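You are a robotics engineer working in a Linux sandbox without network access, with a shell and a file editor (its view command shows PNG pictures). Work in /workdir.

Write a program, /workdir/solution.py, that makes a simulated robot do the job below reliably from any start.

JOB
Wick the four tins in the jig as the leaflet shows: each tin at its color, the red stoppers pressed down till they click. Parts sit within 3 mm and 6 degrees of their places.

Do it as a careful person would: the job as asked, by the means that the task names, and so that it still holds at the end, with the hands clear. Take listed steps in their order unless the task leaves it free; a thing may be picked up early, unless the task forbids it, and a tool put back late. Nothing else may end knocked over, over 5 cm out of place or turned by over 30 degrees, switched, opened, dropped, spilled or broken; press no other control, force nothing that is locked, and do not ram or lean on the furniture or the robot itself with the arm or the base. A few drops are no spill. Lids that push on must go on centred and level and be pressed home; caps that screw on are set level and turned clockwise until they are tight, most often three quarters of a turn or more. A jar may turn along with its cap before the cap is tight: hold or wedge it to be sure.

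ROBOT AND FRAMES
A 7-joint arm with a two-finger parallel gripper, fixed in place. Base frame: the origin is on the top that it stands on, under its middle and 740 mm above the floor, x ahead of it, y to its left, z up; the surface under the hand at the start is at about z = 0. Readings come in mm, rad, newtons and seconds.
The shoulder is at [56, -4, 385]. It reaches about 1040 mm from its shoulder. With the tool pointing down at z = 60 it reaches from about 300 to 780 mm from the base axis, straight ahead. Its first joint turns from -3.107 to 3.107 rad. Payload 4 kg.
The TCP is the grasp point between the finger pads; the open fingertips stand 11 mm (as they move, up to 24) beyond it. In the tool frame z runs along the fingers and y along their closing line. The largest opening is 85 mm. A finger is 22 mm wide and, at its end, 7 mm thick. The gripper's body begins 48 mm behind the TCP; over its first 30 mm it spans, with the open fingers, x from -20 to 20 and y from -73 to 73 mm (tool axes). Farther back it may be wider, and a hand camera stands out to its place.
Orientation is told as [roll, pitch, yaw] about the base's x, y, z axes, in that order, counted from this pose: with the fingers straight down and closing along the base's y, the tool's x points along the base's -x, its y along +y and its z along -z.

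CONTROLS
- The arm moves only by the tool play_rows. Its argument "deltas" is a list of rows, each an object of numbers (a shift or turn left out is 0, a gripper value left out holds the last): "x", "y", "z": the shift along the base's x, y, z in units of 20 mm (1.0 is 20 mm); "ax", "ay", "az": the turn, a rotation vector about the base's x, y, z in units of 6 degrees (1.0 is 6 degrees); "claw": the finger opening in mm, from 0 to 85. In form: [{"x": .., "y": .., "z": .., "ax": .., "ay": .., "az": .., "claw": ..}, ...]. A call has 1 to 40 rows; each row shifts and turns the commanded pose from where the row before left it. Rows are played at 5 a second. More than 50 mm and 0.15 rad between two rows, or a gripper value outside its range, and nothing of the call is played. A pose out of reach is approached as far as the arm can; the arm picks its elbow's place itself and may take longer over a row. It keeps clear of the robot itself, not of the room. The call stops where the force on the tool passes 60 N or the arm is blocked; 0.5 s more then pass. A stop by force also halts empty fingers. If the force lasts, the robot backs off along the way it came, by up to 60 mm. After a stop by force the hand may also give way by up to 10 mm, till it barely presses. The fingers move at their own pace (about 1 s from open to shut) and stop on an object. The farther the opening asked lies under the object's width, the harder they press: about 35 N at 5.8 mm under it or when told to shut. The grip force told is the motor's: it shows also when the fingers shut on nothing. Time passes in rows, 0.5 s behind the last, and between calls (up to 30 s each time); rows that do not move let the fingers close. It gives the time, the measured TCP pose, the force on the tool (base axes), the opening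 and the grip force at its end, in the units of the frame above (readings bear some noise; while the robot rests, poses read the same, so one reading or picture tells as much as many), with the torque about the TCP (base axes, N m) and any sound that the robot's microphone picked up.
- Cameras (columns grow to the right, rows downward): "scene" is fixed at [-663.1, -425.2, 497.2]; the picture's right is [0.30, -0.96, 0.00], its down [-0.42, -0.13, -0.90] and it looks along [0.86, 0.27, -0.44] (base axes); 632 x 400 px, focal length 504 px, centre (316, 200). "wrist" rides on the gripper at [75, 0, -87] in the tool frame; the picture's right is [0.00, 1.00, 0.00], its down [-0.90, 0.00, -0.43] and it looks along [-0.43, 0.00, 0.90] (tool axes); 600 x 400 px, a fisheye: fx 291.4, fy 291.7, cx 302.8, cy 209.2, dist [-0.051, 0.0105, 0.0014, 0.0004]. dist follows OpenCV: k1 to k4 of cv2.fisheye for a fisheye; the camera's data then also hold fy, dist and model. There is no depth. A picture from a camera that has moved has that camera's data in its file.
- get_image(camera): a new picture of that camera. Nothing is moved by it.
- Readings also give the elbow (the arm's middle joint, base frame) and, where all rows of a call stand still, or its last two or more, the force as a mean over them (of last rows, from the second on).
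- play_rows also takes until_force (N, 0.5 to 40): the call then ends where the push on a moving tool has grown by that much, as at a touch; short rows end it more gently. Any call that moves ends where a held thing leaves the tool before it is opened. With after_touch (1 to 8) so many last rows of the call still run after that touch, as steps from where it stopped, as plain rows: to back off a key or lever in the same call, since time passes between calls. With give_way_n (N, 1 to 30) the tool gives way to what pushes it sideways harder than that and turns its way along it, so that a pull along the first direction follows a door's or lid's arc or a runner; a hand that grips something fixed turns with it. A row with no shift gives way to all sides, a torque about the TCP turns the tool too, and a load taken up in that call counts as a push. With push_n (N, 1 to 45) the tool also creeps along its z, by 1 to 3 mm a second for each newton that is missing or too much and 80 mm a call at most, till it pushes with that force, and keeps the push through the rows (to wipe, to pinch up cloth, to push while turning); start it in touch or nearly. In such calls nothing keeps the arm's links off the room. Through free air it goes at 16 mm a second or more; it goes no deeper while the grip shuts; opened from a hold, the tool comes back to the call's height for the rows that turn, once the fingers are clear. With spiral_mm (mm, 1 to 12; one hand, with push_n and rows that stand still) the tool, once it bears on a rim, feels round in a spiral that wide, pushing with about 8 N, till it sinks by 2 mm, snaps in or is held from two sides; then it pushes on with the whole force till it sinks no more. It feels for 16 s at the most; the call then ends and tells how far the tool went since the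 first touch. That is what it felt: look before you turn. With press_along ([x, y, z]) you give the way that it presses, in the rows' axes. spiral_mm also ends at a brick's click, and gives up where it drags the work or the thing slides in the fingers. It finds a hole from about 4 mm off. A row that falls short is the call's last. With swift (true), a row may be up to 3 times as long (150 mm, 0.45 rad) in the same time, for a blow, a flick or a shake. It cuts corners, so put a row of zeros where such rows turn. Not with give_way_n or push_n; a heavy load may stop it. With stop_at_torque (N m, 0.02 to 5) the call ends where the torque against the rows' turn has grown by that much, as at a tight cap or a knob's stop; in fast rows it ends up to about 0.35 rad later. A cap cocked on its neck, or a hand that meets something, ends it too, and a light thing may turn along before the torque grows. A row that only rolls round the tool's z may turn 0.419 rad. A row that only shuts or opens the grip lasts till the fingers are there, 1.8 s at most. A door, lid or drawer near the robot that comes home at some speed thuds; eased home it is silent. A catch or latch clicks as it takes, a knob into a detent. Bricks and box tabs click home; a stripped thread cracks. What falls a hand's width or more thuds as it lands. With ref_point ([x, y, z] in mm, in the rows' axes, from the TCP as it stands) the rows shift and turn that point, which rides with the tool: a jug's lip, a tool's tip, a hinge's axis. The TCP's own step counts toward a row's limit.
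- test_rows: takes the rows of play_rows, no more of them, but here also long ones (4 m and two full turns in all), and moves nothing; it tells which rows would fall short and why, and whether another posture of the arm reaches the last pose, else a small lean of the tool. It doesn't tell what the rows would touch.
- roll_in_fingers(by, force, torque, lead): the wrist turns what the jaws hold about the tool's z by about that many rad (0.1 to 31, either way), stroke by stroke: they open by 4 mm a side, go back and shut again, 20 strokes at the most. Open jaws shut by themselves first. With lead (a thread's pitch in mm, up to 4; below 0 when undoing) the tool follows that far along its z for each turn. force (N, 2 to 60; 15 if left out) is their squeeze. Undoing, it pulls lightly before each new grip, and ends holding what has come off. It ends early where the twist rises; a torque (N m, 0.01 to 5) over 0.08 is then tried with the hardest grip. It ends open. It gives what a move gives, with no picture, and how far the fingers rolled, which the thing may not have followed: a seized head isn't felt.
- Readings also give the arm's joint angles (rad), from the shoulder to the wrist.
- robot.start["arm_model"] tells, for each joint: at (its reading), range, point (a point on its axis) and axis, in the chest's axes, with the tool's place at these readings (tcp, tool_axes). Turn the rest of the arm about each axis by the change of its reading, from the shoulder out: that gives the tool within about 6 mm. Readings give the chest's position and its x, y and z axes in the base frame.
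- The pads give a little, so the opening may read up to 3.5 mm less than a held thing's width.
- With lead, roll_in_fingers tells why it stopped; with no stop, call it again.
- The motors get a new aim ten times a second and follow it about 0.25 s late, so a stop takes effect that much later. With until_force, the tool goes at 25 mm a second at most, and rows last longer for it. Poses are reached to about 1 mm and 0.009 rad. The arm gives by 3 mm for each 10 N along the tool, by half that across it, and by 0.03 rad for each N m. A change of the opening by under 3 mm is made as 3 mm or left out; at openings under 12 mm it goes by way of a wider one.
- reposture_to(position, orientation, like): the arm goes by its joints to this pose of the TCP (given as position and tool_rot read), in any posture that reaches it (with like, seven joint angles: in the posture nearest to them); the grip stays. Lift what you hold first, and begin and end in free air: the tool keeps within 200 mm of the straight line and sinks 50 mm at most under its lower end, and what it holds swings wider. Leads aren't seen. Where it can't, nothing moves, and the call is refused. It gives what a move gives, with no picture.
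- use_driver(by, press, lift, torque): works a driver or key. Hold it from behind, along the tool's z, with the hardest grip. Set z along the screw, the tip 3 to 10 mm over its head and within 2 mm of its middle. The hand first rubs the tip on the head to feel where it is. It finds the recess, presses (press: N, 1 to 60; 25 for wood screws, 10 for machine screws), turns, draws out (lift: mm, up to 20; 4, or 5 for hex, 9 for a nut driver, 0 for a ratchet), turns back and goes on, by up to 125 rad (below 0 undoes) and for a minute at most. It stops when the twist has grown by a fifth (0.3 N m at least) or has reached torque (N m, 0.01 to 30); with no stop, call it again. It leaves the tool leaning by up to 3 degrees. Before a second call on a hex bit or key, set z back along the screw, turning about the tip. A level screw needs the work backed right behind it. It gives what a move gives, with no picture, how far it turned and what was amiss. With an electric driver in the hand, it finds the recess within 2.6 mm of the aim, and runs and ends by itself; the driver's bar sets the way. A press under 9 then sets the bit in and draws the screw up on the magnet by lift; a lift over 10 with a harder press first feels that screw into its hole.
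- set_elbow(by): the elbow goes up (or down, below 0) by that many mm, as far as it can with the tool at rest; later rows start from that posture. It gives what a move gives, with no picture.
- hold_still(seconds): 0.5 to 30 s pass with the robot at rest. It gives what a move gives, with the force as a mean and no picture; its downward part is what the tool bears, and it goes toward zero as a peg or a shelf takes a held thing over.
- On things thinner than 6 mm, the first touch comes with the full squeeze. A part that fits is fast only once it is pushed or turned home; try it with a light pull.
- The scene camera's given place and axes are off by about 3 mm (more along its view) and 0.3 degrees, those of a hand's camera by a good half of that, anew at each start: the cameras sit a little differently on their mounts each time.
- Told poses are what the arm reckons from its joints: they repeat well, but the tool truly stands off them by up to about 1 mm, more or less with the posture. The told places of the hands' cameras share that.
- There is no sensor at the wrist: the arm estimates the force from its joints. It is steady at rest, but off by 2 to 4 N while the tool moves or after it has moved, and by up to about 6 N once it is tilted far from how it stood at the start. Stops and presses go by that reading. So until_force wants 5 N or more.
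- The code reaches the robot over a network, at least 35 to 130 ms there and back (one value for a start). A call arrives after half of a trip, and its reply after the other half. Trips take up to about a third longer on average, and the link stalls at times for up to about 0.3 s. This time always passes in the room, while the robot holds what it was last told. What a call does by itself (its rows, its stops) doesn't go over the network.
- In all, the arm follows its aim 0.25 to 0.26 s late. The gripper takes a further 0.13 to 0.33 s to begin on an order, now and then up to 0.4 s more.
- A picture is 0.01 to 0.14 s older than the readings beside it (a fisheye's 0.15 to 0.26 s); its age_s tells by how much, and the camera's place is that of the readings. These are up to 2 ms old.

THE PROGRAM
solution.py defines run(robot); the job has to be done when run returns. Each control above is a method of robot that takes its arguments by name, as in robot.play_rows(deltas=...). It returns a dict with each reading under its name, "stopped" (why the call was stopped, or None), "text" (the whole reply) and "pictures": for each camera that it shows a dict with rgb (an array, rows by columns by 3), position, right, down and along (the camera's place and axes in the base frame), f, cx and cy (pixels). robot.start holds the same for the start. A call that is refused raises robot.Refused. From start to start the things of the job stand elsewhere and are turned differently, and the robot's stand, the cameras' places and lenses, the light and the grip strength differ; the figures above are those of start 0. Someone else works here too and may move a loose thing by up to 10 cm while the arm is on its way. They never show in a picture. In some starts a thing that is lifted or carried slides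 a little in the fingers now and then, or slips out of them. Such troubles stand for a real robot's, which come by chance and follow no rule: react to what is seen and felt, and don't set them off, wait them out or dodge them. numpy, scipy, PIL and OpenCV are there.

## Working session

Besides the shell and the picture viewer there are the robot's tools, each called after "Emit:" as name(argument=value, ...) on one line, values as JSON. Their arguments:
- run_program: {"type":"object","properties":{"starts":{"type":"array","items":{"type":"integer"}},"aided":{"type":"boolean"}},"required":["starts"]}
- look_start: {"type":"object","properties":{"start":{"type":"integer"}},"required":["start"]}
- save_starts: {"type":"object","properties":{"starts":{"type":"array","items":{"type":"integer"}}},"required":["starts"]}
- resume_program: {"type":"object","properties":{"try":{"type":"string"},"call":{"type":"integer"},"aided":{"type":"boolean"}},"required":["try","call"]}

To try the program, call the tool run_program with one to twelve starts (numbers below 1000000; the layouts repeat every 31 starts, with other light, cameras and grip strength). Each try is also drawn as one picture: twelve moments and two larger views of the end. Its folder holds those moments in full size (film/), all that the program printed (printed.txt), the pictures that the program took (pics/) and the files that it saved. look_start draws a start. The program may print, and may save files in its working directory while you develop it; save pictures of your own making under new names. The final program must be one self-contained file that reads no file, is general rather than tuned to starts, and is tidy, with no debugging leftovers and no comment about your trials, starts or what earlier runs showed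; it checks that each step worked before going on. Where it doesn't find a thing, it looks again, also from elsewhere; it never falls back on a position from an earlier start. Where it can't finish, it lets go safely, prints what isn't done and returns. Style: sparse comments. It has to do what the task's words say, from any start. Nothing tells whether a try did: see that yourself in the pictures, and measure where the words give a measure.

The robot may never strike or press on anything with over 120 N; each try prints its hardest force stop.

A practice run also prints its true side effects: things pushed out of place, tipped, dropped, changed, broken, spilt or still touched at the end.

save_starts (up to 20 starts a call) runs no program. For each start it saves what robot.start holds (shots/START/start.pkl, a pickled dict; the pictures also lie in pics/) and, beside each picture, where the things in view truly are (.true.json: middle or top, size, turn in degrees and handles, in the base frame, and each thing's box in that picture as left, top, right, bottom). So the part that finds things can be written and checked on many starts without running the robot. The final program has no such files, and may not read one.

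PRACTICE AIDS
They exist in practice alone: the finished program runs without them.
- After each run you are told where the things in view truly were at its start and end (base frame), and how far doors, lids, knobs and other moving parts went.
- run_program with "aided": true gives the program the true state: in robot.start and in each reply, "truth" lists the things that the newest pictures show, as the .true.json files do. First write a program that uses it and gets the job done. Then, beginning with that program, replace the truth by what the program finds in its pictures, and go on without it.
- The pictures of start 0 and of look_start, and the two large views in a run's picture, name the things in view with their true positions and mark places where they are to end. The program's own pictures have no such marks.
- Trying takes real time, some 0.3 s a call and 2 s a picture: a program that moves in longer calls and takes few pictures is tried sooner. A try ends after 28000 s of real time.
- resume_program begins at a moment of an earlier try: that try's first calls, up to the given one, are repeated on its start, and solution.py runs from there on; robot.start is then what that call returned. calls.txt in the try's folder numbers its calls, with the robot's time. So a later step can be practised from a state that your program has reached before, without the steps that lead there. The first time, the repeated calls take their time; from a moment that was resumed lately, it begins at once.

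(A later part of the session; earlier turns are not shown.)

```bash
cd /workdir && cat src/a_head.py src/b_view.py src/c_jig.py
```

```text
"""Wick four candle tins: tins into the jig, then wicks, bars and stoppers."""
import itertools
from collections import Counter
from contextlib import suppress
from dataclasses import dataclass, field, replace
from functools import cache, cached_property

import cv2
import numpy as np
from scipy import ndimage
from scipy.optimize import least_squares, linear_sum_assignment, minimize
from scipy.spatial import cKDTree
from scipy.spatial.transform import Rotation

# Lengths are in mm and angles in degrees.
AHEAD, LEFT, UP = np.eye(3)
JIG_TOP, JIG_SIZE, JIG_SHIFT = 20.0, (370.0, 100.0), 8.0
POCKET_X, POCKET_R, POCKET_FLOOR = (-135.0, -45.0, 45.0, 135.0), 30.05, 8.0
LABEL_Y, LABEL_SIZE = 45.3, (60.0, 18.0)
SIZE = {"tin": (58.4, 58.4, 42.0), "wick": (20.0, 20.0, 74.0), "bar": (80.0, 16.0, 12.0),
        "stopper": (16.0, 16.0, 13.0), "rest": (200.0, 44.0, 7.0), "leaflet": (420.0, 300.0, 0.0)}
BAR_FEET = 5.0
SEAT_Z = {"tin": 8.0, "wick": 12.0, "bar": 45.0, "stopper": 57.0}
TIN_COLOURS = ("blue", "yellow", "pink", "teal")
# Hue, its spread and the least saturation.
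TINTS = {"blue": (228, 28, 0.15), "yellow": (52, 20, 0.35), "pink": (335, 30, 0.18), "teal": (174, 28, 0.15),
         "red": (2, 14, 0.42), "wood": (38, 27, 0.1)}
LEAFLET_LEAN = 60.0
GUESS_REACH = {"tin": 20.0, "wick": 2.5, "bar": 6.25, "stopper": 5.0, "rest": 6.25}
# Match scores that show a thing anywhere, and where it is expected.
SURE, LIKELY = 0.42, 0.32
WRIST_TO_TCP = 309.5
TRAVEL_Z, CARRY_Z = 165.0, 120.0


class Trouble(Exception):
    """A step did not go as planned."""


def unit(v):
    return v / (np.linalg.norm(v, axis=-1, keepdims=True) + 1e-12)


def wrap(angle, period=360.0):
    return (angle + period / 2) % period - period / 2


def bearing(v):
    return np.degrees(np.arctan2(v[1], v[0]))


def apart(a, b):
    return float(np.hypot(a[0] - b[0], a[1] - b[1]))


def at_height(p, z):
    return np.array([p[0], p[1], z], float)


def turn(axis, angle):
    return cv2.Rodrigues(np.asarray(axis, float) * np.radians(angle))[0]


def circle(n):
    a = np.arange(n) * 2 * np.pi / n
    return np.c_[np.cos(a), np.sin(a), np.zeros(n)]


def rectangle(size, step, inset=0.0):
    """Points along a level rectangle's sides, and their outward normals."""
    points, normals = [], []
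    for k, sign in itertools.product((0, 1), (-1, 1)):
        half = size[1 - k] / 2 - inset
        side = np.zeros((max(3, int(2 * half / step) + 1), 3))
        side[:, k] = sign * size[k] / 2
        side[:, 1 - k] = np.linspace(-half, half, len(side))
        points.append(side)
        normals.append(np.tile(sign * np.eye(3)[k], (len(side), 1)))
    return np.vstack(points), np.vstack(normals)


@dataclass(eq=False)
class Thing:
    """A rigid thing; its origin is the middle of its underside."""
    kind: str
    foot: np.ndarray
    axes: np.ndarray = field(default_factory=lambda: np.eye(3))
    colour: str = ""
    score: float = 0.0

    def world(self, local):
        return np.asarray(local, float) @ self.axes.T + self.foot

    def local(self, world):
        return (np.asarray(world, float) - self.foot) @ self.axes

    @property
    def middle(self):
        return self.world(UP * SIZE[self.kind][2] / 2)

    @property
    def yaw(self):
        return bearing(self.axes[:, 0])

    @property
    def lean(self):
        return np.degrees(np.arccos(np.clip(self.axes[2, 2], -1, 1)))


class View:
    """A picture of the wrist camera, with the mount's error taken out."""

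    def __init__(self, picture, gap, mount):
        self.rgb = picture["rgb"].astype(np.float32)
        self.focal = np.array([picture["f"], picture["fy"]])
        self.centre = np.array([picture["cx"], picture["cy"]])
        self.lens = np.r_[np.asarray(picture["dist"], float)[::-1], 1.0]
        self.told_eye = np.array(picture["position"], float)
        told = np.array([picture["right"], picture["down"], picture["along"]], float)
        self.told_axes = Rotation.from_matrix(told).as_matrix()
        self.remount(mount)
        self.clear = self._unhidden(gap)

    def remount(self, mount):
        self.eye = self.told_eye + mount[:3] @ self.told_axes
        self.axes = Rotation.from_rotvec(-mount[3:] / 1000).as_matrix() @ self.told_axes

    def _image_of(self, q):
        r = np.hypot(q[..., 0], q[..., 1]) + 1e-9
        angle = np.arctan2(r, q[..., 2])
        scale = angle * np.polyval(self.lens, angle ** 2) / r
        return q[..., :2] * scale[..., None] * self.focal + self.centre

    def pixel(self, points):
        return self._image_of((np.asarray(points, float) - self.eye) @ self.axes.T)

    def point(self, pixels, z):
        """Where the rays through these pixels come down to height z."""
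        m = (np.asarray(pixels, float) - self.centre) / self.focal
        angle = seen = np.linalg.norm(m, axis=-1, keepdims=True) + 1e-9
        for _ in range(6):
            angle = seen / np.polyval(self.lens, angle ** 2)
        ray = np.concatenate([m * np.sin(angle) / seen, np.cos(angle)], -1) @ self.axes
        return self.eye + ray * (z - self.eye[2]) / np.minimum(ray[..., 2:], -1e-3)

    @staticmethod
    def sample(image, pixels):
        grid = pixels.reshape(len(pixels), -1, 2).astype(np.float32)
        values = np.concatenate([cv2.remap(image, grid[k:k + 30000], None, cv2.INTER_LINEAR)
                                 for k in range(0, len(grid), 30000)])
        return values.reshape(pixels.shape[:-1] + image.shape[2:])

    def sees(self, points):
        return self.sample(self.clear, self.pixel(np.atleast_2d(points))) > 0.99

    def _unhidden(self, gap):
        mask = np.zeros(self.rgb.shape[:2], np.uint8)
        cv2.circle(mask, tuple(int(c) for c in self.centre), int(1.02 * self.focal[0]), 1, -1)
        grid = np.array(list(itertools.product((-1, 0, 1), repeat=3)))
        for middle, half in finger_boxes(gap):
            corners = self._image_of((middle + grid * half - CAMERA_AT) @ CAMERA_AXES.T)
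            cv2.fillConvexPoly(mask, cv2.convexHull(corners.round().astype(np.int32)), 0)
        return cv2.erode(mask, np.ones((7, 7)), borderValue=0).astype(np.float32)

    @cached_property
    def balanced(self):
        """The colours, balanced so that the table is grey."""
        soft = cv2.GaussianBlur(self.rgb, (0, 0), 0.6)
        top, low = soft.max(2), soft.min(2)
        pale = (self.clear > 0) & (top < 245) & (low > 30) & (low > 0.6 * top)
        cast = np.ones(3)
        if pale.sum() > 2000:
            cast = np.median(soft[pale] / soft[pale].mean(1, keepdims=True), axis=0)
        even, burnt = soft / cast, np.clip((soft - 235) / 15, 0, 1)
        return (even + burnt * (even.max(2, keepdims=True) - even)).astype(np.float32)

    def tinted(self, colour):
        middle, spread, least_sat = TINTS[colour]
        hue, sat, value = cv2.split(cv2.cvtColor(self.balanced, cv2.COLOR_RGB2HSV))
        return ((abs(wrap(hue - middle)) < spread) & (sat > least_sat) & (sat * value > 9)) * self.clear

    def _tones(self):
        """Brightness, yellowness and redness on a scale that shade hardly changes."""
        mix = np.array([[0.33, 0.34, 0.33], [0.6, 0.6, -1.2], [0.8, -0.8, 0.0]], np.float32)
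        return cv2.transform(100 * np.log(cv2.GaussianBlur(self.rgb, (0, 0), 0.7) + 25), mix)

    def _levelled(self, field, noise):
        size = np.linalg.norm(field, axis=2, keepdims=True)
        field = field / (size + noise * np.median(size[self.clear > 0]) + 0.3)
        return cv2.GaussianBlur(field, (0, 0), 0.8) * self.clear[..., None]

    @cached_property
    def borders(self):
        """The direction of colour steps, as vectors at twice their angle."""
        dx, dy = (cv2.Scharr(self._tones(), -1, k, 1 - k, scale=1 / 32) for k in (1, 0))
        field = np.dstack([(dy * dy - dx * dx).sum(2), -2 * (dx * dy).sum(2)])
        return self._levelled(field / np.sqrt(np.linalg.norm(field, axis=2, keepdims=True) + 1e-6), 3)

    @cached_property
    def streaks(self):
        """The direction of thin lines, as vectors at twice their angle."""
        def shifted(image, by):
            return cv2.warpAffine(image, np.c_[np.eye(2), by], image.shape[1::-1], borderMode=cv2.BORDER_REPLICATE)

        tones, field = self._tones(), np.zeros(self.clear.shape + (2,), np.float32)
        for (x, y, _), twice in zip(circle(16), circle(8)):
            line = sum(shifted(tones, (k * x, k * y)) for k in (-3, -1.5, 0, 1.5, 3)) / 5
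            strength = 0
            for width in (2.2, 4.2):
                a, b = (line - shifted(line, (-k * y, k * x)) for k in (-width, width))
                strength = np.maximum(strength, np.linalg.norm(a + b, axis=2) - np.linalg.norm(a - b, axis=2))
            field += strength[..., None] * twice[:2].astype(np.float32)
        return self._levelled(field, 6)

    def edges(self, points, normals, along, reach, polarity=None):
        """The strongest colour step near each point of an outline.

        Gives the pixels, the outline's normals in the picture, and which are usable."""
        start = self.pixel(points)
        tangent = unit(self.pixel(points + 0.1 * along) - start)
        normal = tangent[:, ::-1] * [1, -1]
        normal *= np.sign(((self.pixel(points + 0.1 * normals) - start) * normal).sum(1))[:, None]
        offsets = np.arange(-reach - 0.75, reach + 0.76, 0.25)
        line = start[:, None] + normal[:, None] * offsets[:, None]
        profile = sum(self.sample(self.rgb, line + k * tangent[:, None]) for k in (-1, 0, 1)) / 3
        step = profile[:, 6:] - profile[:, :-6]
        size = np.linalg.norm(step, axis=2) if polarity is None else step @ np.asarray(polarity)
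        size = ndimage.gaussian_filter1d(size, 1.5, axis=1, mode="nearest")
        best = size.argmax(1)
        good = (best > 0) & (best < size.shape[1] - 1) & (size.max(1) > 7)
        good &= self.sample(self.clear, line).min(1) > 0.5
        return start + normal * offsets[3:-3][best, None], normal, good


def blobs(mask, least_area):
    """The pixels (column, row) of each connected patch."""
    count, labels, stats, _ = cv2.connectedComponentsWithStats(mask.astype(np.uint8))
    for k in range(1, count):
        x, y, w, h, area = stats[k]
        if area >= least_area:
            yield np.argwhere(labels[y:y + h, x:x + w] == k)[:, ::-1] + [x, y]


def bounding_box(points):
    """Middle, length, width and bearing of the least rectangle round level points."""
    (x, y), (a, b), angle = cv2.minAreaRect(points[:, :2].astype(np.float32))
    return np.array([x, y, 0.0]), max(a, b), min(a, b), angle if a >= b else angle + 90


def misfit(view, points, found):
    pixels, normals, good = found
    return ((view.pixel(points[good]) - pixels[good]) * normals[good]).sum(1)


def robust_fit(residuals, start):
    return least_squares(residuals, start, loss="cauchy", f_scale=0.6, max_nfev=25).x


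def jig_outlines():
    """Points, normals and colour polarity of the labels, pocket rims and top edge."""
    label, label_normals = rectangle(LABEL_SIZE, 4, inset=3)
    edge, edge_normals = rectangle(JIG_SIZE, 8, inset=5)
    ring = circle(36)
    return [(np.vstack([label + [x, LABEL_Y, JIG_TOP] for x in POCKET_X]),
             np.tile(label_normals, (4, 1)), None),
            (np.vstack([ring * POCKET_R + [x, 0, JIG_TOP] for x in POCKET_X]),
             np.tile(ring, (4, 1)), (0.6, 0.6, 0.6)),
            (edge + [0, JIG_SHIFT, JIG_TOP], edge_normals, (-1.2, 0.0, 0.8))]


JIG_OUTLINES = jig_outlines()
JIG_POINTS = np.vstack([outline[0] for outline in JIG_OUTLINES])


def jig_at(x, y, yaw):
    return Thing("jig", np.array([x, y, 0.0]), turn(UP, yaw))


def jig_edges(view, jig, reach):
    found = [view.edges(jig.world(points), normals @ jig.axes.T,
                        np.cross(UP, normals) @ jig.axes.T, reach, polarity)
             for points, normals, polarity in JIG_OUTLINES]
    return [np.concatenate(part) for part in zip(*found)]


def colour_costs(views, patches):
    """How far the hue at these points (one set for each view) is from each tin colour."""
    colours = [view.sample(view.balanced, view.pixel(points))[view.sees(points)]
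               for view, points in zip(views, patches) if len(points)]
    if sum(map(len, colours)) < 10:
        return np.full(len(TIN_COLOURS), 180.0)
    hue = cv2.cvtColor(np.median(np.vstack(colours), axis=0)[None, None], cv2.COLOR_RGB2HSV)[0, 0, 0]
    return abs(wrap(hue - np.array([TINTS[name][0] for name in TIN_COLOURS])))


def label_costs(views, jig):
    border = rectangle((LABEL_SIZE[0] - 5, LABEL_SIZE[1] - 4), 2)[0]
    return np.array([colour_costs(views, [jig.world(border + [x, LABEL_Y, JIG_TOP])] * len(views)) for x in POCKET_X])


def find_jig(view):
    """Try each label-shaped patch as each of the labels; all four pockets have to show."""
    pocket = abs(JIG_POINTS[:, :1] - POCKET_X).argmin(1)
    best, best_score = None, 0.4
    for name in ("blue", "teal"):
        mask = cv2.morphologyEx(view.tinted(name), cv2.MORPH_CLOSE, np.ones((5, 5)))
        for pixels in blobs(mask, 80):
            middle, length, width, angle = bounding_box(view.point(pixels, JIG_TOP))
            if not (50 < length < 70 and 11 < width < 26):
                continue
            for yaw, x in itertools.product((angle, angle + 180), POCKET_X):
                pose = np.r_[(middle - turn(UP, yaw) @ [x, LABEL_Y, 0])[:2], yaw]
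                if view.sees(jig_at(*pose).world(JIG_POINTS)).mean() < 0.8:
                    continue
                for reach in (9, 6, 4, 2.5):
                    found = jig_edges(view, jig_at(*pose), reach)
                    pose = robust_fit(lambda p: misfit(view, jig_at(*p).world(JIG_POINTS), found), pose)
                close = abs(misfit(view, jig_at(*pose).world(JIG_POINTS), found)) < 1
                score = (np.bincount(pocket[found[2]][close], minlength=4) / np.bincount(pocket)).min()
                if score > best_score:
                    best, best_score = replace(jig_at(*pose), score=score), score
    return best


def calibrate(views, jig):
    """Fit the jig's place and the camera's mount to views from several sides."""
    def residuals(x):
        points = jig_at(*x[6:]).world(JIG_POINTS)
        for view in views:
            view.remount(x[:6])
        return np.concatenate([misfit(v, points, f) for v, f in zip(views, found)] + [x[:6] * 0.1])

    x = np.r_[np.zeros(6), jig.foot[:2], jig.yaw]
    for reach in (7, 4, 2.5, 1.5):
        found = [jig_edges(view, jig_at(*x[6:]), reach) for view in views]
        x = robust_fit(residuals, x)
        error = np.median(abs(residuals(x)))
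    return jig_at(*x[6:]), x[:6], error
```

```bash
cd /workdir && cat src/d_match.py src/e_scan.py
```

```text
# Radius and heights of the round parts' lower and upper edges; radius of a hole on top and below.
EDGES = {"tin": (29.2, 1.5, 41.5), "stopper": (7.7, 0.6, 12.4)}
HOLES = {"bar": (2.3, 5.0), "stopper": (1.7, 4.5)}


def segment(start, end, count):
    points = np.linspace(start, end, count + 2)[1:-1]
    return points, np.tile(unit(np.subtract(end, start)), (count, 1))


def ring(radius, z, count, eye=None):
    """A level circle; given an eye, only the part that faces it."""
    out = circle(count)
    if eye is not None:
        out = out[out @ eye > radius]
    return out * radius + UP * z, np.cross(UP, out)


def outline(thing, eye):
    """Points and directions, in the thing's frame, of the edges that show from the eye."""
    length, width, height = SIZE[thing.kind]
    eye = thing.local(eye)
    top, bottom = eye[2] > height, eye[2] < 0
    parts = []
    if thing.kind in HOLES and (top or bottom):
        parts.append(ring(HOLES[thing.kind][bottom.item()], height if top else BAR_FEET * (thing.kind == "bar"), 18))
    if thing.kind == "wick":
        parts.append(ring(length / 2, 1.7, 24))
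    elif thing.kind in EDGES:
        radius, low, high = EDGES[thing.kind]
        parts += [ring(radius, high, 48, None if top else eye), ring(radius, low, 48, None if bottom else eye)]
        if apart(eye, UP) > 2 * radius:
            spread = np.degrees(np.arccos(radius / apart(eye, UP)))
            count = int(8 * height / radius * apart(unit(eye), UP)) + 1
            sides = [turn(UP, bearing(eye) + k * spread)[:, 0] * radius for k in (-1, 1)]
            parts += [segment(side, side + UP * height, count) for side in sides]
    else:
        half = np.array([length, width, 0]) / 2
        for k, sign in itertools.product((0, 1), (-1, 1)):
            middle, run = sign * half * np.eye(3)[k], half * np.eye(3)[1 - k]
            under = BAR_FEET * (thing.kind == "bar" and k == 1)
            parts += [segment(middle - run + UP * z, middle + run + UP * z, max(8, int(2.9 * half[1 - k] ** 0.5)))
                      for z, shown in ((height, top), (under, bottom)) if shown or sign * eye[k] > half[k]]
    return [np.vstack(part) for part in zip(*parts)]


def evidence(view, field, points, along):
    """How well the picture's lines follow these lines, and how much of them is in sight."""
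    if points.size > 100000 and along.ndim < 3:
        return np.hstack([evidence(view, field, half, along) for half in np.array_split(points, 2)])
    pixels = view.pixel(points)
    x, y = unit(view.pixel(points + 0.2 * along) - pixels).transpose(2, 0, 1)
    seen = view.sample(field, pixels)
    return (seen[..., 0] * (x * x - y * y) + seen[..., 1] * 2 * x * y).mean(1), view.sample(view.clear, pixels).mean(1)


class Match:
    """Scores poses near a thing's own by its edges in some views, from 0 (none) to about 0.7."""

    def __init__(self, thing, views, rod_from=8.0):
        self.parts = [(view, view.borders, *outline(thing, view.eye)) for view in views if rod_from < 20]
        if thing.kind == "wick":
            rod = segment(UP * rod_from, UP * SIZE["wick"][2], 24)
            self.parts += [(view, view.streaks, *rod) for view in views]

    def __call__(self, feet, axes):
        feet = np.reshape(feet, (-1, 1, 3))
        total, sight = np.sum([evidence(view, field, feet + points @ axes.T, along @ axes.T)
                               for view, field, points, along in self.parts], axis=0)
        return total / (sight + 0.2)


def search(thing, views, reach, yaws=(0,), step=1.25):
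    """The best match among level shifts and turns."""
    steps = np.arange(-reach, reach + 0.1, step)
    feet = thing.foot + np.array([[x, y, 0] for x in steps for y in steps])
    match = Match(thing, views)
    scores = np.array([match(feet, turn(UP, yaw) @ thing.axes) for yaw in yaws])
    k, best = np.unravel_index(scores.argmax(), scores.shape)
    return replace(thing, foot=feet[best], axes=turn(UP, yaws[k]) @ thing.axes, score=scores.max())


def refine(thing, views, shifts, spins=(), **options):
    """Climb to the best match, by shifts along and turns about the given directions."""
    def placed(x):
        spin = x[len(shifts):] @ np.reshape(spins, (-1, 3))
        axes = turn(spin, 1.5) @ thing.axes
        return thing.middle + x[:len(shifts)] @ shifts - axes[:, 2] * SIZE[thing.kind][2] / 2, axes

    match, count = Match(thing, views, **options), len(shifts) + len(spins)
    fit = minimize(lambda x: 2e-4 * x @ x - match(*placed(x))[0], np.zeros(count), method="Nelder-Mead",
                   options={"initial_simplex": np.eye(count + 1, count, -1), "xatol": 0.05, "fatol": 1e-3})
    foot, axes = placed(fit.x)
    return replace(thing, foot=foot, axes=axes, score=match(foot, axes)[0])


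def nearest_views(views, thing):
    seeing = [view for view in views if view.sees(thing.middle)[0]] or views
    return sorted(seeing, key=lambda view: np.linalg.norm(view.eye - thing.middle))[:5]


def locate(guess, views, reach):
    """The best match near a guess, for a thing that rests as the guess does."""
    views = nearest_views(views, guess)
    lying = 8 < guess.lean < 172
    if guess.kind == "wick":
        return refine(search(guess, views, reach), views, np.eye(3), guess.axes.T[:2 * lying])
    if lying or guess.kind not in EDGES:
        return refine(search(guess, views, reach, range(-6, 7, 2)), views, [AHEAD, LEFT], [UP])
    return refine(search(guess, views, reach), views, [AHEAD, LEFT])


def inspect(seat, views):
    """The part at a seat; it counts as level and fully down unless it plainly is not."""
    level = locate(seat, views, 7.5)
    free = refine(level, nearest_views(views, seat), np.eye(3), level.axes.T[:2])
    if free.lean > (7.5 if seat.kind in EDGES else 4.5) or abs(free.middle[2] - seat.middle[2]) > 4:
        return free
    return replace(level, foot=at_height(level.foot, seat.foot[2]))


def sits_well(thing, seat):
    askew = thing.kind == "bar" and abs(wrap(thing.yaw - seat.yaw, 180)) > 4
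    return np.linalg.norm(thing.foot - seat.foot) < 2.5 and thing.lean < 4.5 and not askew


def clash(thing, other):
    """Whether the thing would take up room that the other one fills."""
    if other.kind in ("tin", "wick") and other.kind != thing.kind:
        return False
    core = other.local(thing.world(np.linspace(0.1, 0.9, 9)[:, None] * UP * SIZE[thing.kind][2]))
    points = skin(other.kind)
    if other.kind in ("jig", "rest"):
        sunken = core[core[:, 2] < points[:, 2].max() - 5, :2]
        return (cKDTree(points[:, :2]).query(sunken)[0] < 3).any()
    return ((core > points.min(0)) & (core < points.max(0))).all(1).any()


class Scan:
    """Finds things on a grid of places round the jig, from several views at once."""
    STEP = 2.0

    def __init__(self, views, jig, known, seats=()):
        self.views, self.jig, self.known, self.seats = views, jig, list(known), seats
        xs, ys = np.meshgrid(np.arange(-450, 451, self.STEP), np.arange(-380, 341, self.STEP))
        self.grid = jig.world(np.dstack([xs, ys, 0 * xs]))

    def share(self, images, z):
        """The mean of one image for each view, at each place of the grid lifted to height z."""
        total = sight = 0
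        for view, image in zip(self.views, images):
            pixels = view.pixel(self.grid + UP * z)
            total, sight = total + view.sample(image, pixels), sight + view.sample(view.clear, pixels)
        return total / (sight + 0.5)

    def tinted(self, colour, z):
        return self.share([view.tinted(colour) for view in self.views], z)

    def peaks(self, response, spacing, count, least):
        response = response + 1e-9 * np.arange(response.size).reshape(response.shape)
        tops = (response == ndimage.maximum_filter(response, int(spacing / self.STEP))) & (response > least)
        return [tuple(cell) for cell in np.argwhere(tops)[np.argsort(-response[tops])[:count]]]

    def round_guesses(self, kind, colour, floor):
        length, tint = SIZE[kind][0], self.tinted(colour, floor + 7)
        inner, outer = (cv2.GaussianBlur(tint, (0, 0), k * length / self.STEP) for k in (0.25, 0.6))
        return [Thing(kind, self.grid[cell] + UP * floor) for cell in self.peaks(inner - outer, length, 14, 0.04)]

    def board_guesses(self, kind, floor):
        length, width, height = SIZE[kind]
        wood = self.tinted("wood", floor + height)
        for thing in self.known:
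            if thing.kind in ("jig", "rest"):
                points = skin(thing.kind)
                local = thing.local(self.grid)[..., :2]
                wood[((local > points.min(0)[:2] - 2) & (local < points.max(0)[:2] + 2)).all(2)] = 0.3
        steps = np.arange(-length / 2 - 12, length / 2 + 13, self.STEP)
        yaws, responses = range(0, 180, 6), []
        for yaw in yaws:
            beyond = (abs(np.dstack(np.meshgrid(steps, steps)) @ turn(UP, yaw)[:2, :2]) - [length / 2, width / 2]).max(2)
            inside, border = beyond < 0, abs(beyond - 6) < 3
            responses.append(cv2.filter2D(wood, -1, inside / inside.sum() - border / border.sum()))
        best = np.argmax(responses, 0)
        return [Thing(kind, self.grid[cell] + UP * floor, turn(UP, self.jig.yaw + yaws[best[cell]]))
                for cell in self.peaks(np.max(responses, 0), 1.5 * width, 14, 0.15)]

    def wick_guesses(self):
        rod, along = segment(UP * 14, UP * 78, 7)
        response = np.zeros(self.grid.shape[:2])
        sight = response + 1
        for view in self.views:
            near = np.linalg.norm(self.grid - view.eye, axis=2) < 450
            found, seen = evidence(view, view.streaks, self.grid[near][:, None] + rod, along)
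            response[near] += found
            sight[near] += seen
        return [Thing("wick", self.grid[cell]) for cell in self.peaks(response / sight, 20, 16, 0.2)]

    def rod_scores(self, points, along):
        found, seen = np.sum([evidence(view, view.streaks, points, along) for view in self.views], axis=0)
        return found / (seen + 1)

    def fallen_wick_guesses(self):
        """Follow thin lines through space, and try the disc all along the best of them."""
        ways = np.vstack([circle(int(45 * np.sin(a))) * np.sin(a) + UP * np.cos(a)
                          for a in np.radians(np.arange(14, 90, 8))])[:, None]
        strength, lines = [np.linalg.norm(view.streaks, axis=2) for view in self.views], []
        for z in range(5, 50, 10):
            for cell in self.peaks(self.share(strength, z), 20, 60, 0.25):
                point = self.grid[cell] + UP * z
                scores = self.rod_scores(point + ways * np.linspace(-18, 18, 9)[:, None], ways)
                lines.append((scores.max(), point, ways[scores.argmax(), 0]))
        guesses = []
        for (_, point, way), sign in itertools.product(sorted(lines, key=lambda line: -line[0])[:20], (-1, 1)):
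            axes = turn(UP, bearing(sign * way)) @ turn(LEFT, np.degrees(np.arccos(sign * way[2])))
            rod = Thing("wick", point - 50 * axes[:, 2], axes)
            rod = refine(rod, self.views, axes.T[:2], axes.T[:2], rod_from=26)
            feet = rod.foot + np.arange(-24, 48, 1.5)[:, None] * rod.axes[:, 2]
            scores = Match(rod, self.views)(feet, rod.axes)
            guesses.append(replace(rod, foot=feet[scores.argmax()], score=scores.max()))
        return sorted(guesses, key=lambda guess: -guess.score)[:10]

    def guesses(self, kind, colour):
        """Lists of guesses, the likelier kinds of place first."""
        if kind == "wick":
            yield self.wick_guesses()
            yield self.fallen_wick_guesses()
        elif kind in EDGES:
            yield self.round_guesses(kind, colour or "red", 0)[:4 if colour else None]
        else:
            yield self.board_guesses(kind, 0)[:3 if kind == "rest" else None]

    def colour_of(self, tin):
        walls = [tin.world(ring(EDGES["tin"][0], 27, 48, 0.6 * tin.local(view.eye))[0]) for view in self.views]
        return TIN_COLOURS[colour_costs(self.views, walls).argmin()]

    def is_free(self, thing):
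        return not any(clash(thing, other) for other in self.known)

    def is_real(self, thing):
        if thing.kind != "wick":
            return thing.score > SURE
        if thing.lean < 8:
            return thing.score > LIKELY
        points = thing.world(skin("wick"))
        others = cKDTree(np.vstack([other.world(skin(other.kind)) for other in self.known]))
        low = points[points[:, 2].argmin()]
        rests = abs(low[2]) < 4 or others.query(low)[0] < 25
        along_an_edge = np.median(others.query(points)[0]) < 5
        return thing.score > SURE and rests and not along_an_edge

    def find(self, kind, count, colour="", thorough=False):
        found, rounds = [], itertools.islice(self.guesses(kind, colour), None if thorough else 1)
        while len(found) < count and (guesses := next(rounds, None)) is not None:
            things = [locate(guess, self.views, GUESS_REACH[kind]) for guess in guesses if self.is_free(guess)]
            things += [inspect(seat, self.views) for seat in self.seats if (seat.kind, seat.colour) == (kind, colour)]
            for thing in sorted(things, key=lambda thing: -thing.score):
                if kind == "tin":
                    thing.colour = self.colour_of(thing)
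                if len(found) < count and thing.colour == colour and self.is_free(thing) and self.is_real(thing):
                    found.append(thing)
                    self.known.append(thing)
                elif self.is_free(thing) and thing.colour == colour: self.bad = getattr(self, 'bad', []) + [thing] #DBG
        return found

    def leaflet(self):
        return refine(search(leaflet_at(self.jig, 0), self.views, 110, step=2.5), self.views, [AHEAD, LEFT], [UP])


def leaflet_at(jig, x):
    axes = jig.axes @ turn(AHEAD, -LEAFLET_LEAN)
    return Thing("leaflet", jig.world([x, -200, 5]) - axes[:, 1] * SIZE["leaflet"][1] / 2, axes)
```

```bash
cd /workdir && cat src/f_hand.py src/g_arm.py src/h_plan.py
```

```text
CAMERA_AT = np.array([74.7, 0.0, -87.5])
CAMERA_AXES = np.array([[0.0, 1.0, 0.0], [-0.9026, 0.0, -0.4305], [-0.4305, 0.0, 0.9026]])


def tip_depth(gap):
    """How far the fingertips stand beyond the TCP at this opening."""
    return np.sqrt(57.15 ** 2 - (gap / 2 - 6.0) ** 2) - 33.0


def box(xs, ys, zs):
    spans = np.array([xs, ys, zs], float)
    return spans.mean(1), abs(spans[:, 1] - spans[:, 0]) / 2


def finger_boxes(gap):
    """Middles and half sizes, in the tool frame, of the fingers and their links."""
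    g, tip = gap / 2, tip_depth(gap)
    boxes = [box((-20, 20), (-38, 38), (-80, -48))]
    for s in (-1, 1):
        boxes += [box((-11, 11), (s * g, s * (g + 7.5)), (tip - 38, tip)),
                  box((-8, 8), (s * (g + 6), s * (g + 15)), (tip - 38, tip - 9)),
                  box((-19, 19), (s * (g + 2), s * (g + 22)), (tip - 58, tip - 38)),
                  box((-14, 14), (s * (g + 15), s * (g + 34)), (tip - 58, tip - 37)),
                  box((-19, 19), (s * g * 0.45, s * (g * 0.3 + 62)), (-80, tip - 56))]
    return boxes


def hand_boxes(gap):
    return finger_boxes(gap) + [box((-40, 40), (-65, 65), (-110, -70)),
                                box((-47, 47), (-47, 47), (-330, -110)),
                                box((35, 108), (-24, 24), (-135, -76)),
                                box((-68, -35), (-26, 26), (-140, -70)),
                                box((35, 78), (-48, 48), (-185, -145))]


@dataclass(eq=False)
class Pose:
    tcp: np.ndarray
    axes: np.ndarray

    @classmethod
    def of(cls, tcp, yaw, tilt):
        """With a positive tilt the wrist leans to the camera's side."""
        return cls(tcp, turn(UP, yaw) @ turn(LEFT, -tilt) * [-1, 1, -1])

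    @property
    def yaw(self):
        return bearing(self.axes[:, 1]) - 90

    @property
    def tilt(self):
        return np.degrees(np.arctan2(-self.axes[2, 0], -self.axes[2, 2]))

    @property
    def wrist(self):
        return self.tcp - WRIST_TO_TCP * self.axes[:, 2]

    def moved(self, shift):
        return Pose(self.tcp + shift, self.axes)

    def turned(self, angle):
        return Pose(self.tcp, turn(UP, angle) @ self.axes)

    def at_height(self, z):
        return Pose(at_height(self.tcp, z), self.axes)

    def in_hand(self, thing):
        return replace(thing, foot=(thing.foot - self.tcp) @ self.axes, axes=self.axes.T @ thing.axes)

    def in_room(self, held):
        return replace(held, foot=self.tcp + self.axes @ held.foot, axes=self.axes @ held.axes)


class Arm:
    UPPER, LOWER, NEAREST, FARTHEST = 420.8, 314.4, 252.0, 718.0
    # Farther round, the upper arm would meet the pole on the stand.
    LEFTMOST = 97.0

    def __init__(self, robot):
        self.robot = robot
        model, chest = robot.start["arm_model"], np.array(robot.start["chest position"])
        self.shoulder = at_height(chest + model["point"][0], chest[2])
        self.mount = np.zeros(6)
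        self.sounds, self.missed = [], []
        self._read(robot.start)
        self.aim = self.pose

    def _read(self, reply):
        axes = Rotation.from_euler("xyz", reply["tool_rot"]).as_matrix() * [-1, 1, -1]
        self.pose = Pose(np.array(reply["position"], float), axes)
        self.gap = reply["finger_gap"]
        self.push = reply["contact_force"][2]
        self.last_joint = np.degrees(reply["joint angles"][-1])
        if reply.get("heard"):
            self.sounds.append(str(reply["heard"]))

    def joints(self, pose):
        """The joint angles that keep the elbow over the line from shoulder to wrist."""
        out = pose.wrist - self.shoulder
        cosine = (out @ out - self.UPPER ** 2 - self.LOWER ** 2) / (2 * self.UPPER * self.LOWER)
        elbow = np.arccos(np.clip(cosine, -1, 1))
        base = np.arctan2(out[1], out[0])
        shoulder = (np.arctan2(np.hypot(out[0], out[1]), out[2])
                    - np.arctan2(self.LOWER * np.sin(elbow), self.UPPER + self.LOWER * np.cos(elbow)))
        hand = Rotation.from_euler("ZY", [base, shoulder + elbow]).as_matrix().T @ pose.axes
        roll = wrap(np.arctan2(hand[1, 2], hand[0, 2]), np.pi)
        bend = np.arctan2(hand[0, 2] * np.cos(roll) + hand[1, 2] * np.sin(roll), hand[2, 2])
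        spin = np.arctan2(hand[1, 0] - hand[0, 1], hand[0, 0] + hand[1, 1]) - roll
        return np.degrees([base, shoulder, 0, elbow, -roll, bend, wrap(np.pi - spin, 2 * np.pi)])

    def pose_at(self, joints):
        base, shoulder, _, elbow, roll, bend, spin = joints
        upper = turn(UP, base) @ turn(LEFT, shoulder)
        lower = upper @ turn(LEFT, elbow)
        axes = lower @ turn(UP, -roll) @ turn(LEFT, bend) @ turn(UP, 180 - spin)
        return Pose(self.shoulder + (self.UPPER * upper + self.LOWER * lower + WRIST_TO_TCP * axes)[:, 2], axes)

    def reaches(self, *poses):
        """Whether the arm can go through these poses without unwinding its wrist."""
        if any(apart(p.wrist, self.shoulder) < self.NEAREST
               or np.linalg.norm(p.wrist - self.shoulder) > self.FARTHEST for p in poses):
            return False
        if any(apart(p.tcp, q.tcp) < 15 and np.linalg.norm(p.axes - q.axes) < 0.17 for p in poses for q in self.missed):
            return False
        joints = np.array([self.joints(p) for p in poses])
        return bool(joints[:, 0].max() < self.LEFTMOST and (abs(joints[:, 4:]) < (85, 110, 160)).all()
                    and np.ptp(joints[:, 4:], axis=0).max() < 50)

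    def within_reach(self, pose):
        out = pose.wrist - self.shoulder
        radius = np.hypot(out[0], out[1])
        allowed = np.clip(radius, self.NEAREST + 1, np.sqrt(self.FARTHEST ** 2 - out[2] ** 2) - 1)
        return pose.moved(at_height(out, 0) * (allowed / radius - 1))

    def nearest_reachable(self, pose):
        for change in sorted(range(-180, 180, 10), key=abs):
            turned = self.within_reach(pose.turned(change))
            if self.reaches(turned):
                return turned
        raise Trouble("the arm cannot get there")

    def follow(self, pose, step=30.0, **options):
        """Go straight to the pose; gives the reason if the arm stopped on the way."""
        start, shift = self.aim.tcp, pose.tcp - self.aim.tcp
        spin = Rotation.from_matrix(pose.axes @ self.aim.axes.T).as_rotvec(degrees=True)
        count = min(40, int(max(np.linalg.norm(shift) / step, np.linalg.norm(spin) / 8)) + 1)
        row = dict(zip(("x", "y", "z", "ax", "ay", "az"), (np.r_[shift / 20, spin / 6] / count).tolist()))
        reply = self.robot.play_rows(deltas=[row] * count, **options)
        self._read(reply)
        stop = reply["stopped"] or ("out of reach" if "out of reach" in reply["text"] else None)
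        if stop and "row's line" in stop:
            self.aim = Pose(start + unit(shift) * ((self.pose.tcp - start) @ unit(shift)), pose.axes)
        else:
            self.aim = self.pose if stop else pose
        return stop

    def move(self, pose, **options):
        stop = self.follow(pose, **options)
        if stop:
            self.missed.append(pose)
            raise Trouble(f"the arm stopped ({stop})")

    def rise(self, z):
        """Go straight up; where the robot's own body is in the way, go round it."""
        if self.aim.tcp[2] < z - 1:
            stop = self.follow(self.within_reach(self.aim.at_height(z)))
            if stop == "out of reach":
                self.follow(self.aim.moved(20 * unit(at_height(self.aim.tcp - self.shoulder, 0))))
                stop = self.follow(self.within_reach(self.aim.at_height(z)))
            if stop:
                raise Trouble(f"the arm stopped ({stop})")

    def swing(self, pose):
        try:
            reply = self.robot.reposture_to(
                position=pose.tcp.tolist(), like=np.radians(self.joints(pose)).tolist(),
                orientation=Rotation.from_matrix(pose.axes * [-1, 1, -1]).as_euler("xyz").tolist())
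        except self.robot.Refused as refusal:
            self.missed.append(pose)
            raise Trouble(f"the arm cannot get there ({refusal})") from None
        self._read(reply)
        self.aim = pose
        if reply["stopped"] or np.linalg.norm(self.pose.tcp - pose.tcp) > 5:
            self.aim = self.pose
            raise Trouble(f"the arm stopped ({reply['stopped']})")

    def press(self, most_force):
        """Push down harder and harder till a click is heard, then ease off."""
        start, heard = self.aim, len(self.sounds)
        # A loaded arm springs outward, so the push slants inward.
        way = -UP - at_height(start.tcp - self.shoulder, 0) / 1200
        for depth in np.arange(3.0, 36.0, 2.5):
            stop = self.follow(start.moved(way * depth), step=1.5)
            sunk = start.tcp[2] - self.pose.tcp[2]
            if stop or len(self.sounds) > heard or self.push > most_force or sunk > 5:
                break
        self.follow(start, step=3)

    def set_claw(self, opening):
        if abs(opening - self.gap) > 1:
            self._read(self.robot.play_rows(deltas=[{"claw": float(opening)}]))

    def look(self):
        self._read(self.robot.hold_still(seconds=0.5))
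        return View(self.robot.get_image(camera="wrist")["pictures"]["wrist"], self.gap, self.mount)


# Height of the grip on a thing, how far behind the fingertips it lies, width there, and squeeze.
GRIPS = {"tin": (33.0, 10.0, 58.1, 3.1), "wick": (64.0, 9.0, 2.4, 2.4),
         "bar": (8.5, 5.0, 16.0, 5.0), "stopper": (8.0, 4.5, 16.0, 16.0)}
ROOMY, TIGHT = 8.0, 1.2


@dataclass(eq=False)
class Grip:
    pose: Pose
    held: Thing
    width: float
    opening: float
    cost: float


def sheet(xs, ys, z, step):
    spans = [np.linspace(a, b, int((b - a) / step) + 2) for a, b in (xs, ys)]
    return np.array([[x, y, z] for x, y in itertools.product(*spans)])


def tube(radius, heights, count):
    return np.vstack([circle(count) * radius + UP * z for z in heights])


@cache
def skin(kind):
    """Points over the parts of a thing that the hand could meet."""
    if kind == "stand":
        edge = rectangle((208, 348), 8)[0] + [16, 46, 0]
        return np.vstack([sheet((-88, 120), (-128, 220), 100, 12), *(edge + UP * z for z in range(10, 101, 15)),
                          tube(62, range(100, 450, 12), 32) + [60, 0, 0],
                          tube(37, range(100, 450, 12), 16) + [-57, 175, 0]])
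    if kind == "jig":
        half = np.array(JIG_SIZE) / 2
        top = sheet((-half[0], half[0]), (JIG_SHIFT - half[1], JIG_SHIFT + half[1]), JIG_TOP, 4)
        solid = np.hypot(top[:, :1] - POCKET_X, top[:, 1:2]).min(1) > POCKET_R
        tab = sheet((half[0], half[0] + 22), (-12, 12), 6, 4)
        return np.vstack([top[solid], tab, tab * [-1, 1, 1]])
    length, width, height = SIZE[kind]
    if kind == "wick":
        return np.vstack([tube(length / 2, [1], 16), tube(1.5, np.linspace(0, height, 20), 4)])
    if kind in ("tin", "stopper"):
        return tube(length / 2, np.linspace(0, height, int(height / 5) + 1), int(length))
    face = sheet((-length / 2, length / 2), (-width / 2, width / 2), 0, 3 + width / 80)
    if kind == "leaflet":
        sides, down = face[abs(face[:, 0]) > length / 2 - 1], turn(AHEAD, LEAFLET_LEAN) @ -UP
        return np.vstack([face, *(sides + down * depth for depth in range(12, 260, 12))])
    return np.vstack([face, face + UP * height])


def clearance(pose, width, opening, obstacles, held=None, enough=ROOMY):
    """The least room round the hand while its fingers go between two openings."""
    tip = tip_depth(width)
    boxes = [box((-11, 11), (-opening / 2 - 7.5, opening / 2 + 7.5), (tip - 38, tip)), *hand_boxes(opening)]
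    if held:
        points = held.world(skin(held.kind))
        boxes.append(box(*zip(points.min(0), points.max(0))))
    middles, halves = map(np.array, zip(*boxes))
    body = middles[:, 2] < -48
    halves = halves + 2.0 * body[:, None]
    lowest = pose.tcp[2] + middles @ pose.axes[2] - halves @ abs(pose.axes[2])
    local = (obstacles - pose.tcp) @ pose.axes
    near = (local > (middles - halves).min(0) - enough) & (local < (middles + halves).max(0) + enough)
    outside = (abs(local[near.all(1), None] - middles) - halves).max(2)
    return min(outside.min(initial=enough), lowest[body].min())


def grips_on(thing):
    """Ways to take a thing so that a turn about the closing line sets it upright, best first."""
    height, depth, width, _ = GRIPS[thing.kind]
    upright = thing.lean < 8
    if thing.kind == "bar":
        yaws = [thing.yaw, thing.yaw + 180] if abs(thing.axes[2, 1]) < 0.4 else []
        ways = list(itertools.product(yaws, (0, -15, 15), (0, -22, 22), [width], (13, 7)))
        ways += itertools.product((thing.yaw + 90, thing.yaw - 90), (0, -6, 6), (0, -4, 4), [80.0], [13])
    else:
        yaws = np.arange(0, 360, 7.5) if upright else bearing(thing.axes[:, 2]) + np.array([0, 180])
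        ways = itertools.product(yaws, [0], (0, -4, 4), [width], (20,) if width < 5 else (13, 7))
    point = thing.world(UP * height) if upright or thing.kind == "wick" else thing.middle
    floor = max(0.0, thing.world(skin(thing.kind))[:, 2].min())
    options = [(0.12 * abs(tilt) + 0.3 * abs(skew) + np.sqrt(abs(offset)) + 3 * (across > 70) + 2 * (play < 10),
                tilt, yaw, skew, offset, across, play)
               for (yaw, skew, offset, across, play), tilt in itertools.product(ways, range(-52, 53, 4))]
    for cost, tilt, yaw, skew, offset, across, play in sorted(options):
        middle, tip = point + turn(UP, yaw)[:, 0] * offset, tip_depth(across)
        corner = point[2] - depth * np.cos(np.radians(tilt)) - 11 * abs(np.sin(np.radians(tilt)))
        middle[2] += max(0.0, floor + 2.2 - corner)
        pose, square = (Pose.of(middle, heading, tilt) for heading in (yaw + skew, yaw))
        pose, square = (p.moved(p.axes[:, 2] * (depth - tip)) for p in (pose, square))
        yield Grip(pose, square.in_hand(thing), across, min(85.0, across + play + 0.45 * abs(skew)), cost)


def pose_to_set(held, seat, yaw):
    """The tool pose that stands the held thing upright on its seat."""
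    pose = Pose.of(seat.foot, yaw, np.degrees(np.arctan2(-held.axes[0, 2], -held.axes[2, 2])))
    if seat.kind == "bar":
        pose = pose.turned(wrap(seat.yaw - pose.in_room(held).yaw, 180))
    return pose.moved(-pose.axes @ held.foot)


def carry_height(pose, held):
    """The TCP height at which the held thing passes over everything on the table."""
    lowest = pose.in_room(held).world(skin(held.kind))[:, 2].min()
    return max(TRAVEL_Z, pose.tcp[2] - lowest + CARRY_Z)


def release_opening(width):
    return min(85.0, width + 12)


def plan_setting(arm, held, width, seat, obstacles, last_joint):
    """The best pose to set a held thing down, and its cost."""
    best = None, np.inf
    for yaw in np.arange(0, 360, 180 if seat.kind == "bar" else 15):
        pose = pose_to_set(held, seat, seat.yaw + yaw)
        if abs(pose.tilt) < 60 and arm.reaches(pose, pose.at_height(carry_height(pose, held))):
            room = clearance(pose, width, release_opening(width), obstacles)
            cost = ROOMY - room + 0.002 * pose.tilt ** 2 + 0.004 * abs(arm.joints(pose)[6] - last_joint)
            if room > TIGHT and cost < best[1]:
                best = pose, cost
    return best


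def plan_grip(arm, thing, seat, obstacles, seat_obstacles):
    """The best grip that both takes the thing and can set it on the seat."""
    best, settings = None, {}
    for grip in grips_on(thing):
        if best and grip.cost >= best.cost:
            break
        pose, held = grip.pose, grip.held
        if not arm.reaches(pose, pose.at_height(carry_height(pose, held))):
            continue
        room = clearance(pose, grip.width, grip.opening, obstacles)
        if room < TIGHT:
            continue
        key = grip.width, round(held.axes[0, 2], 2), round(held.foot[0] / 10)
        if key not in settings:
            settings[key] = plan_setting(arm, held, grip.width, seat, seat_obstacles, 0)[1]
        cost = grip.cost + ROOMY - room + settings[key] + 0.004 * abs(arm.joints(pose)[6])
        if cost < (best.cost if best else np.inf):
            best = replace(grip, cost=cost)
    return best
```

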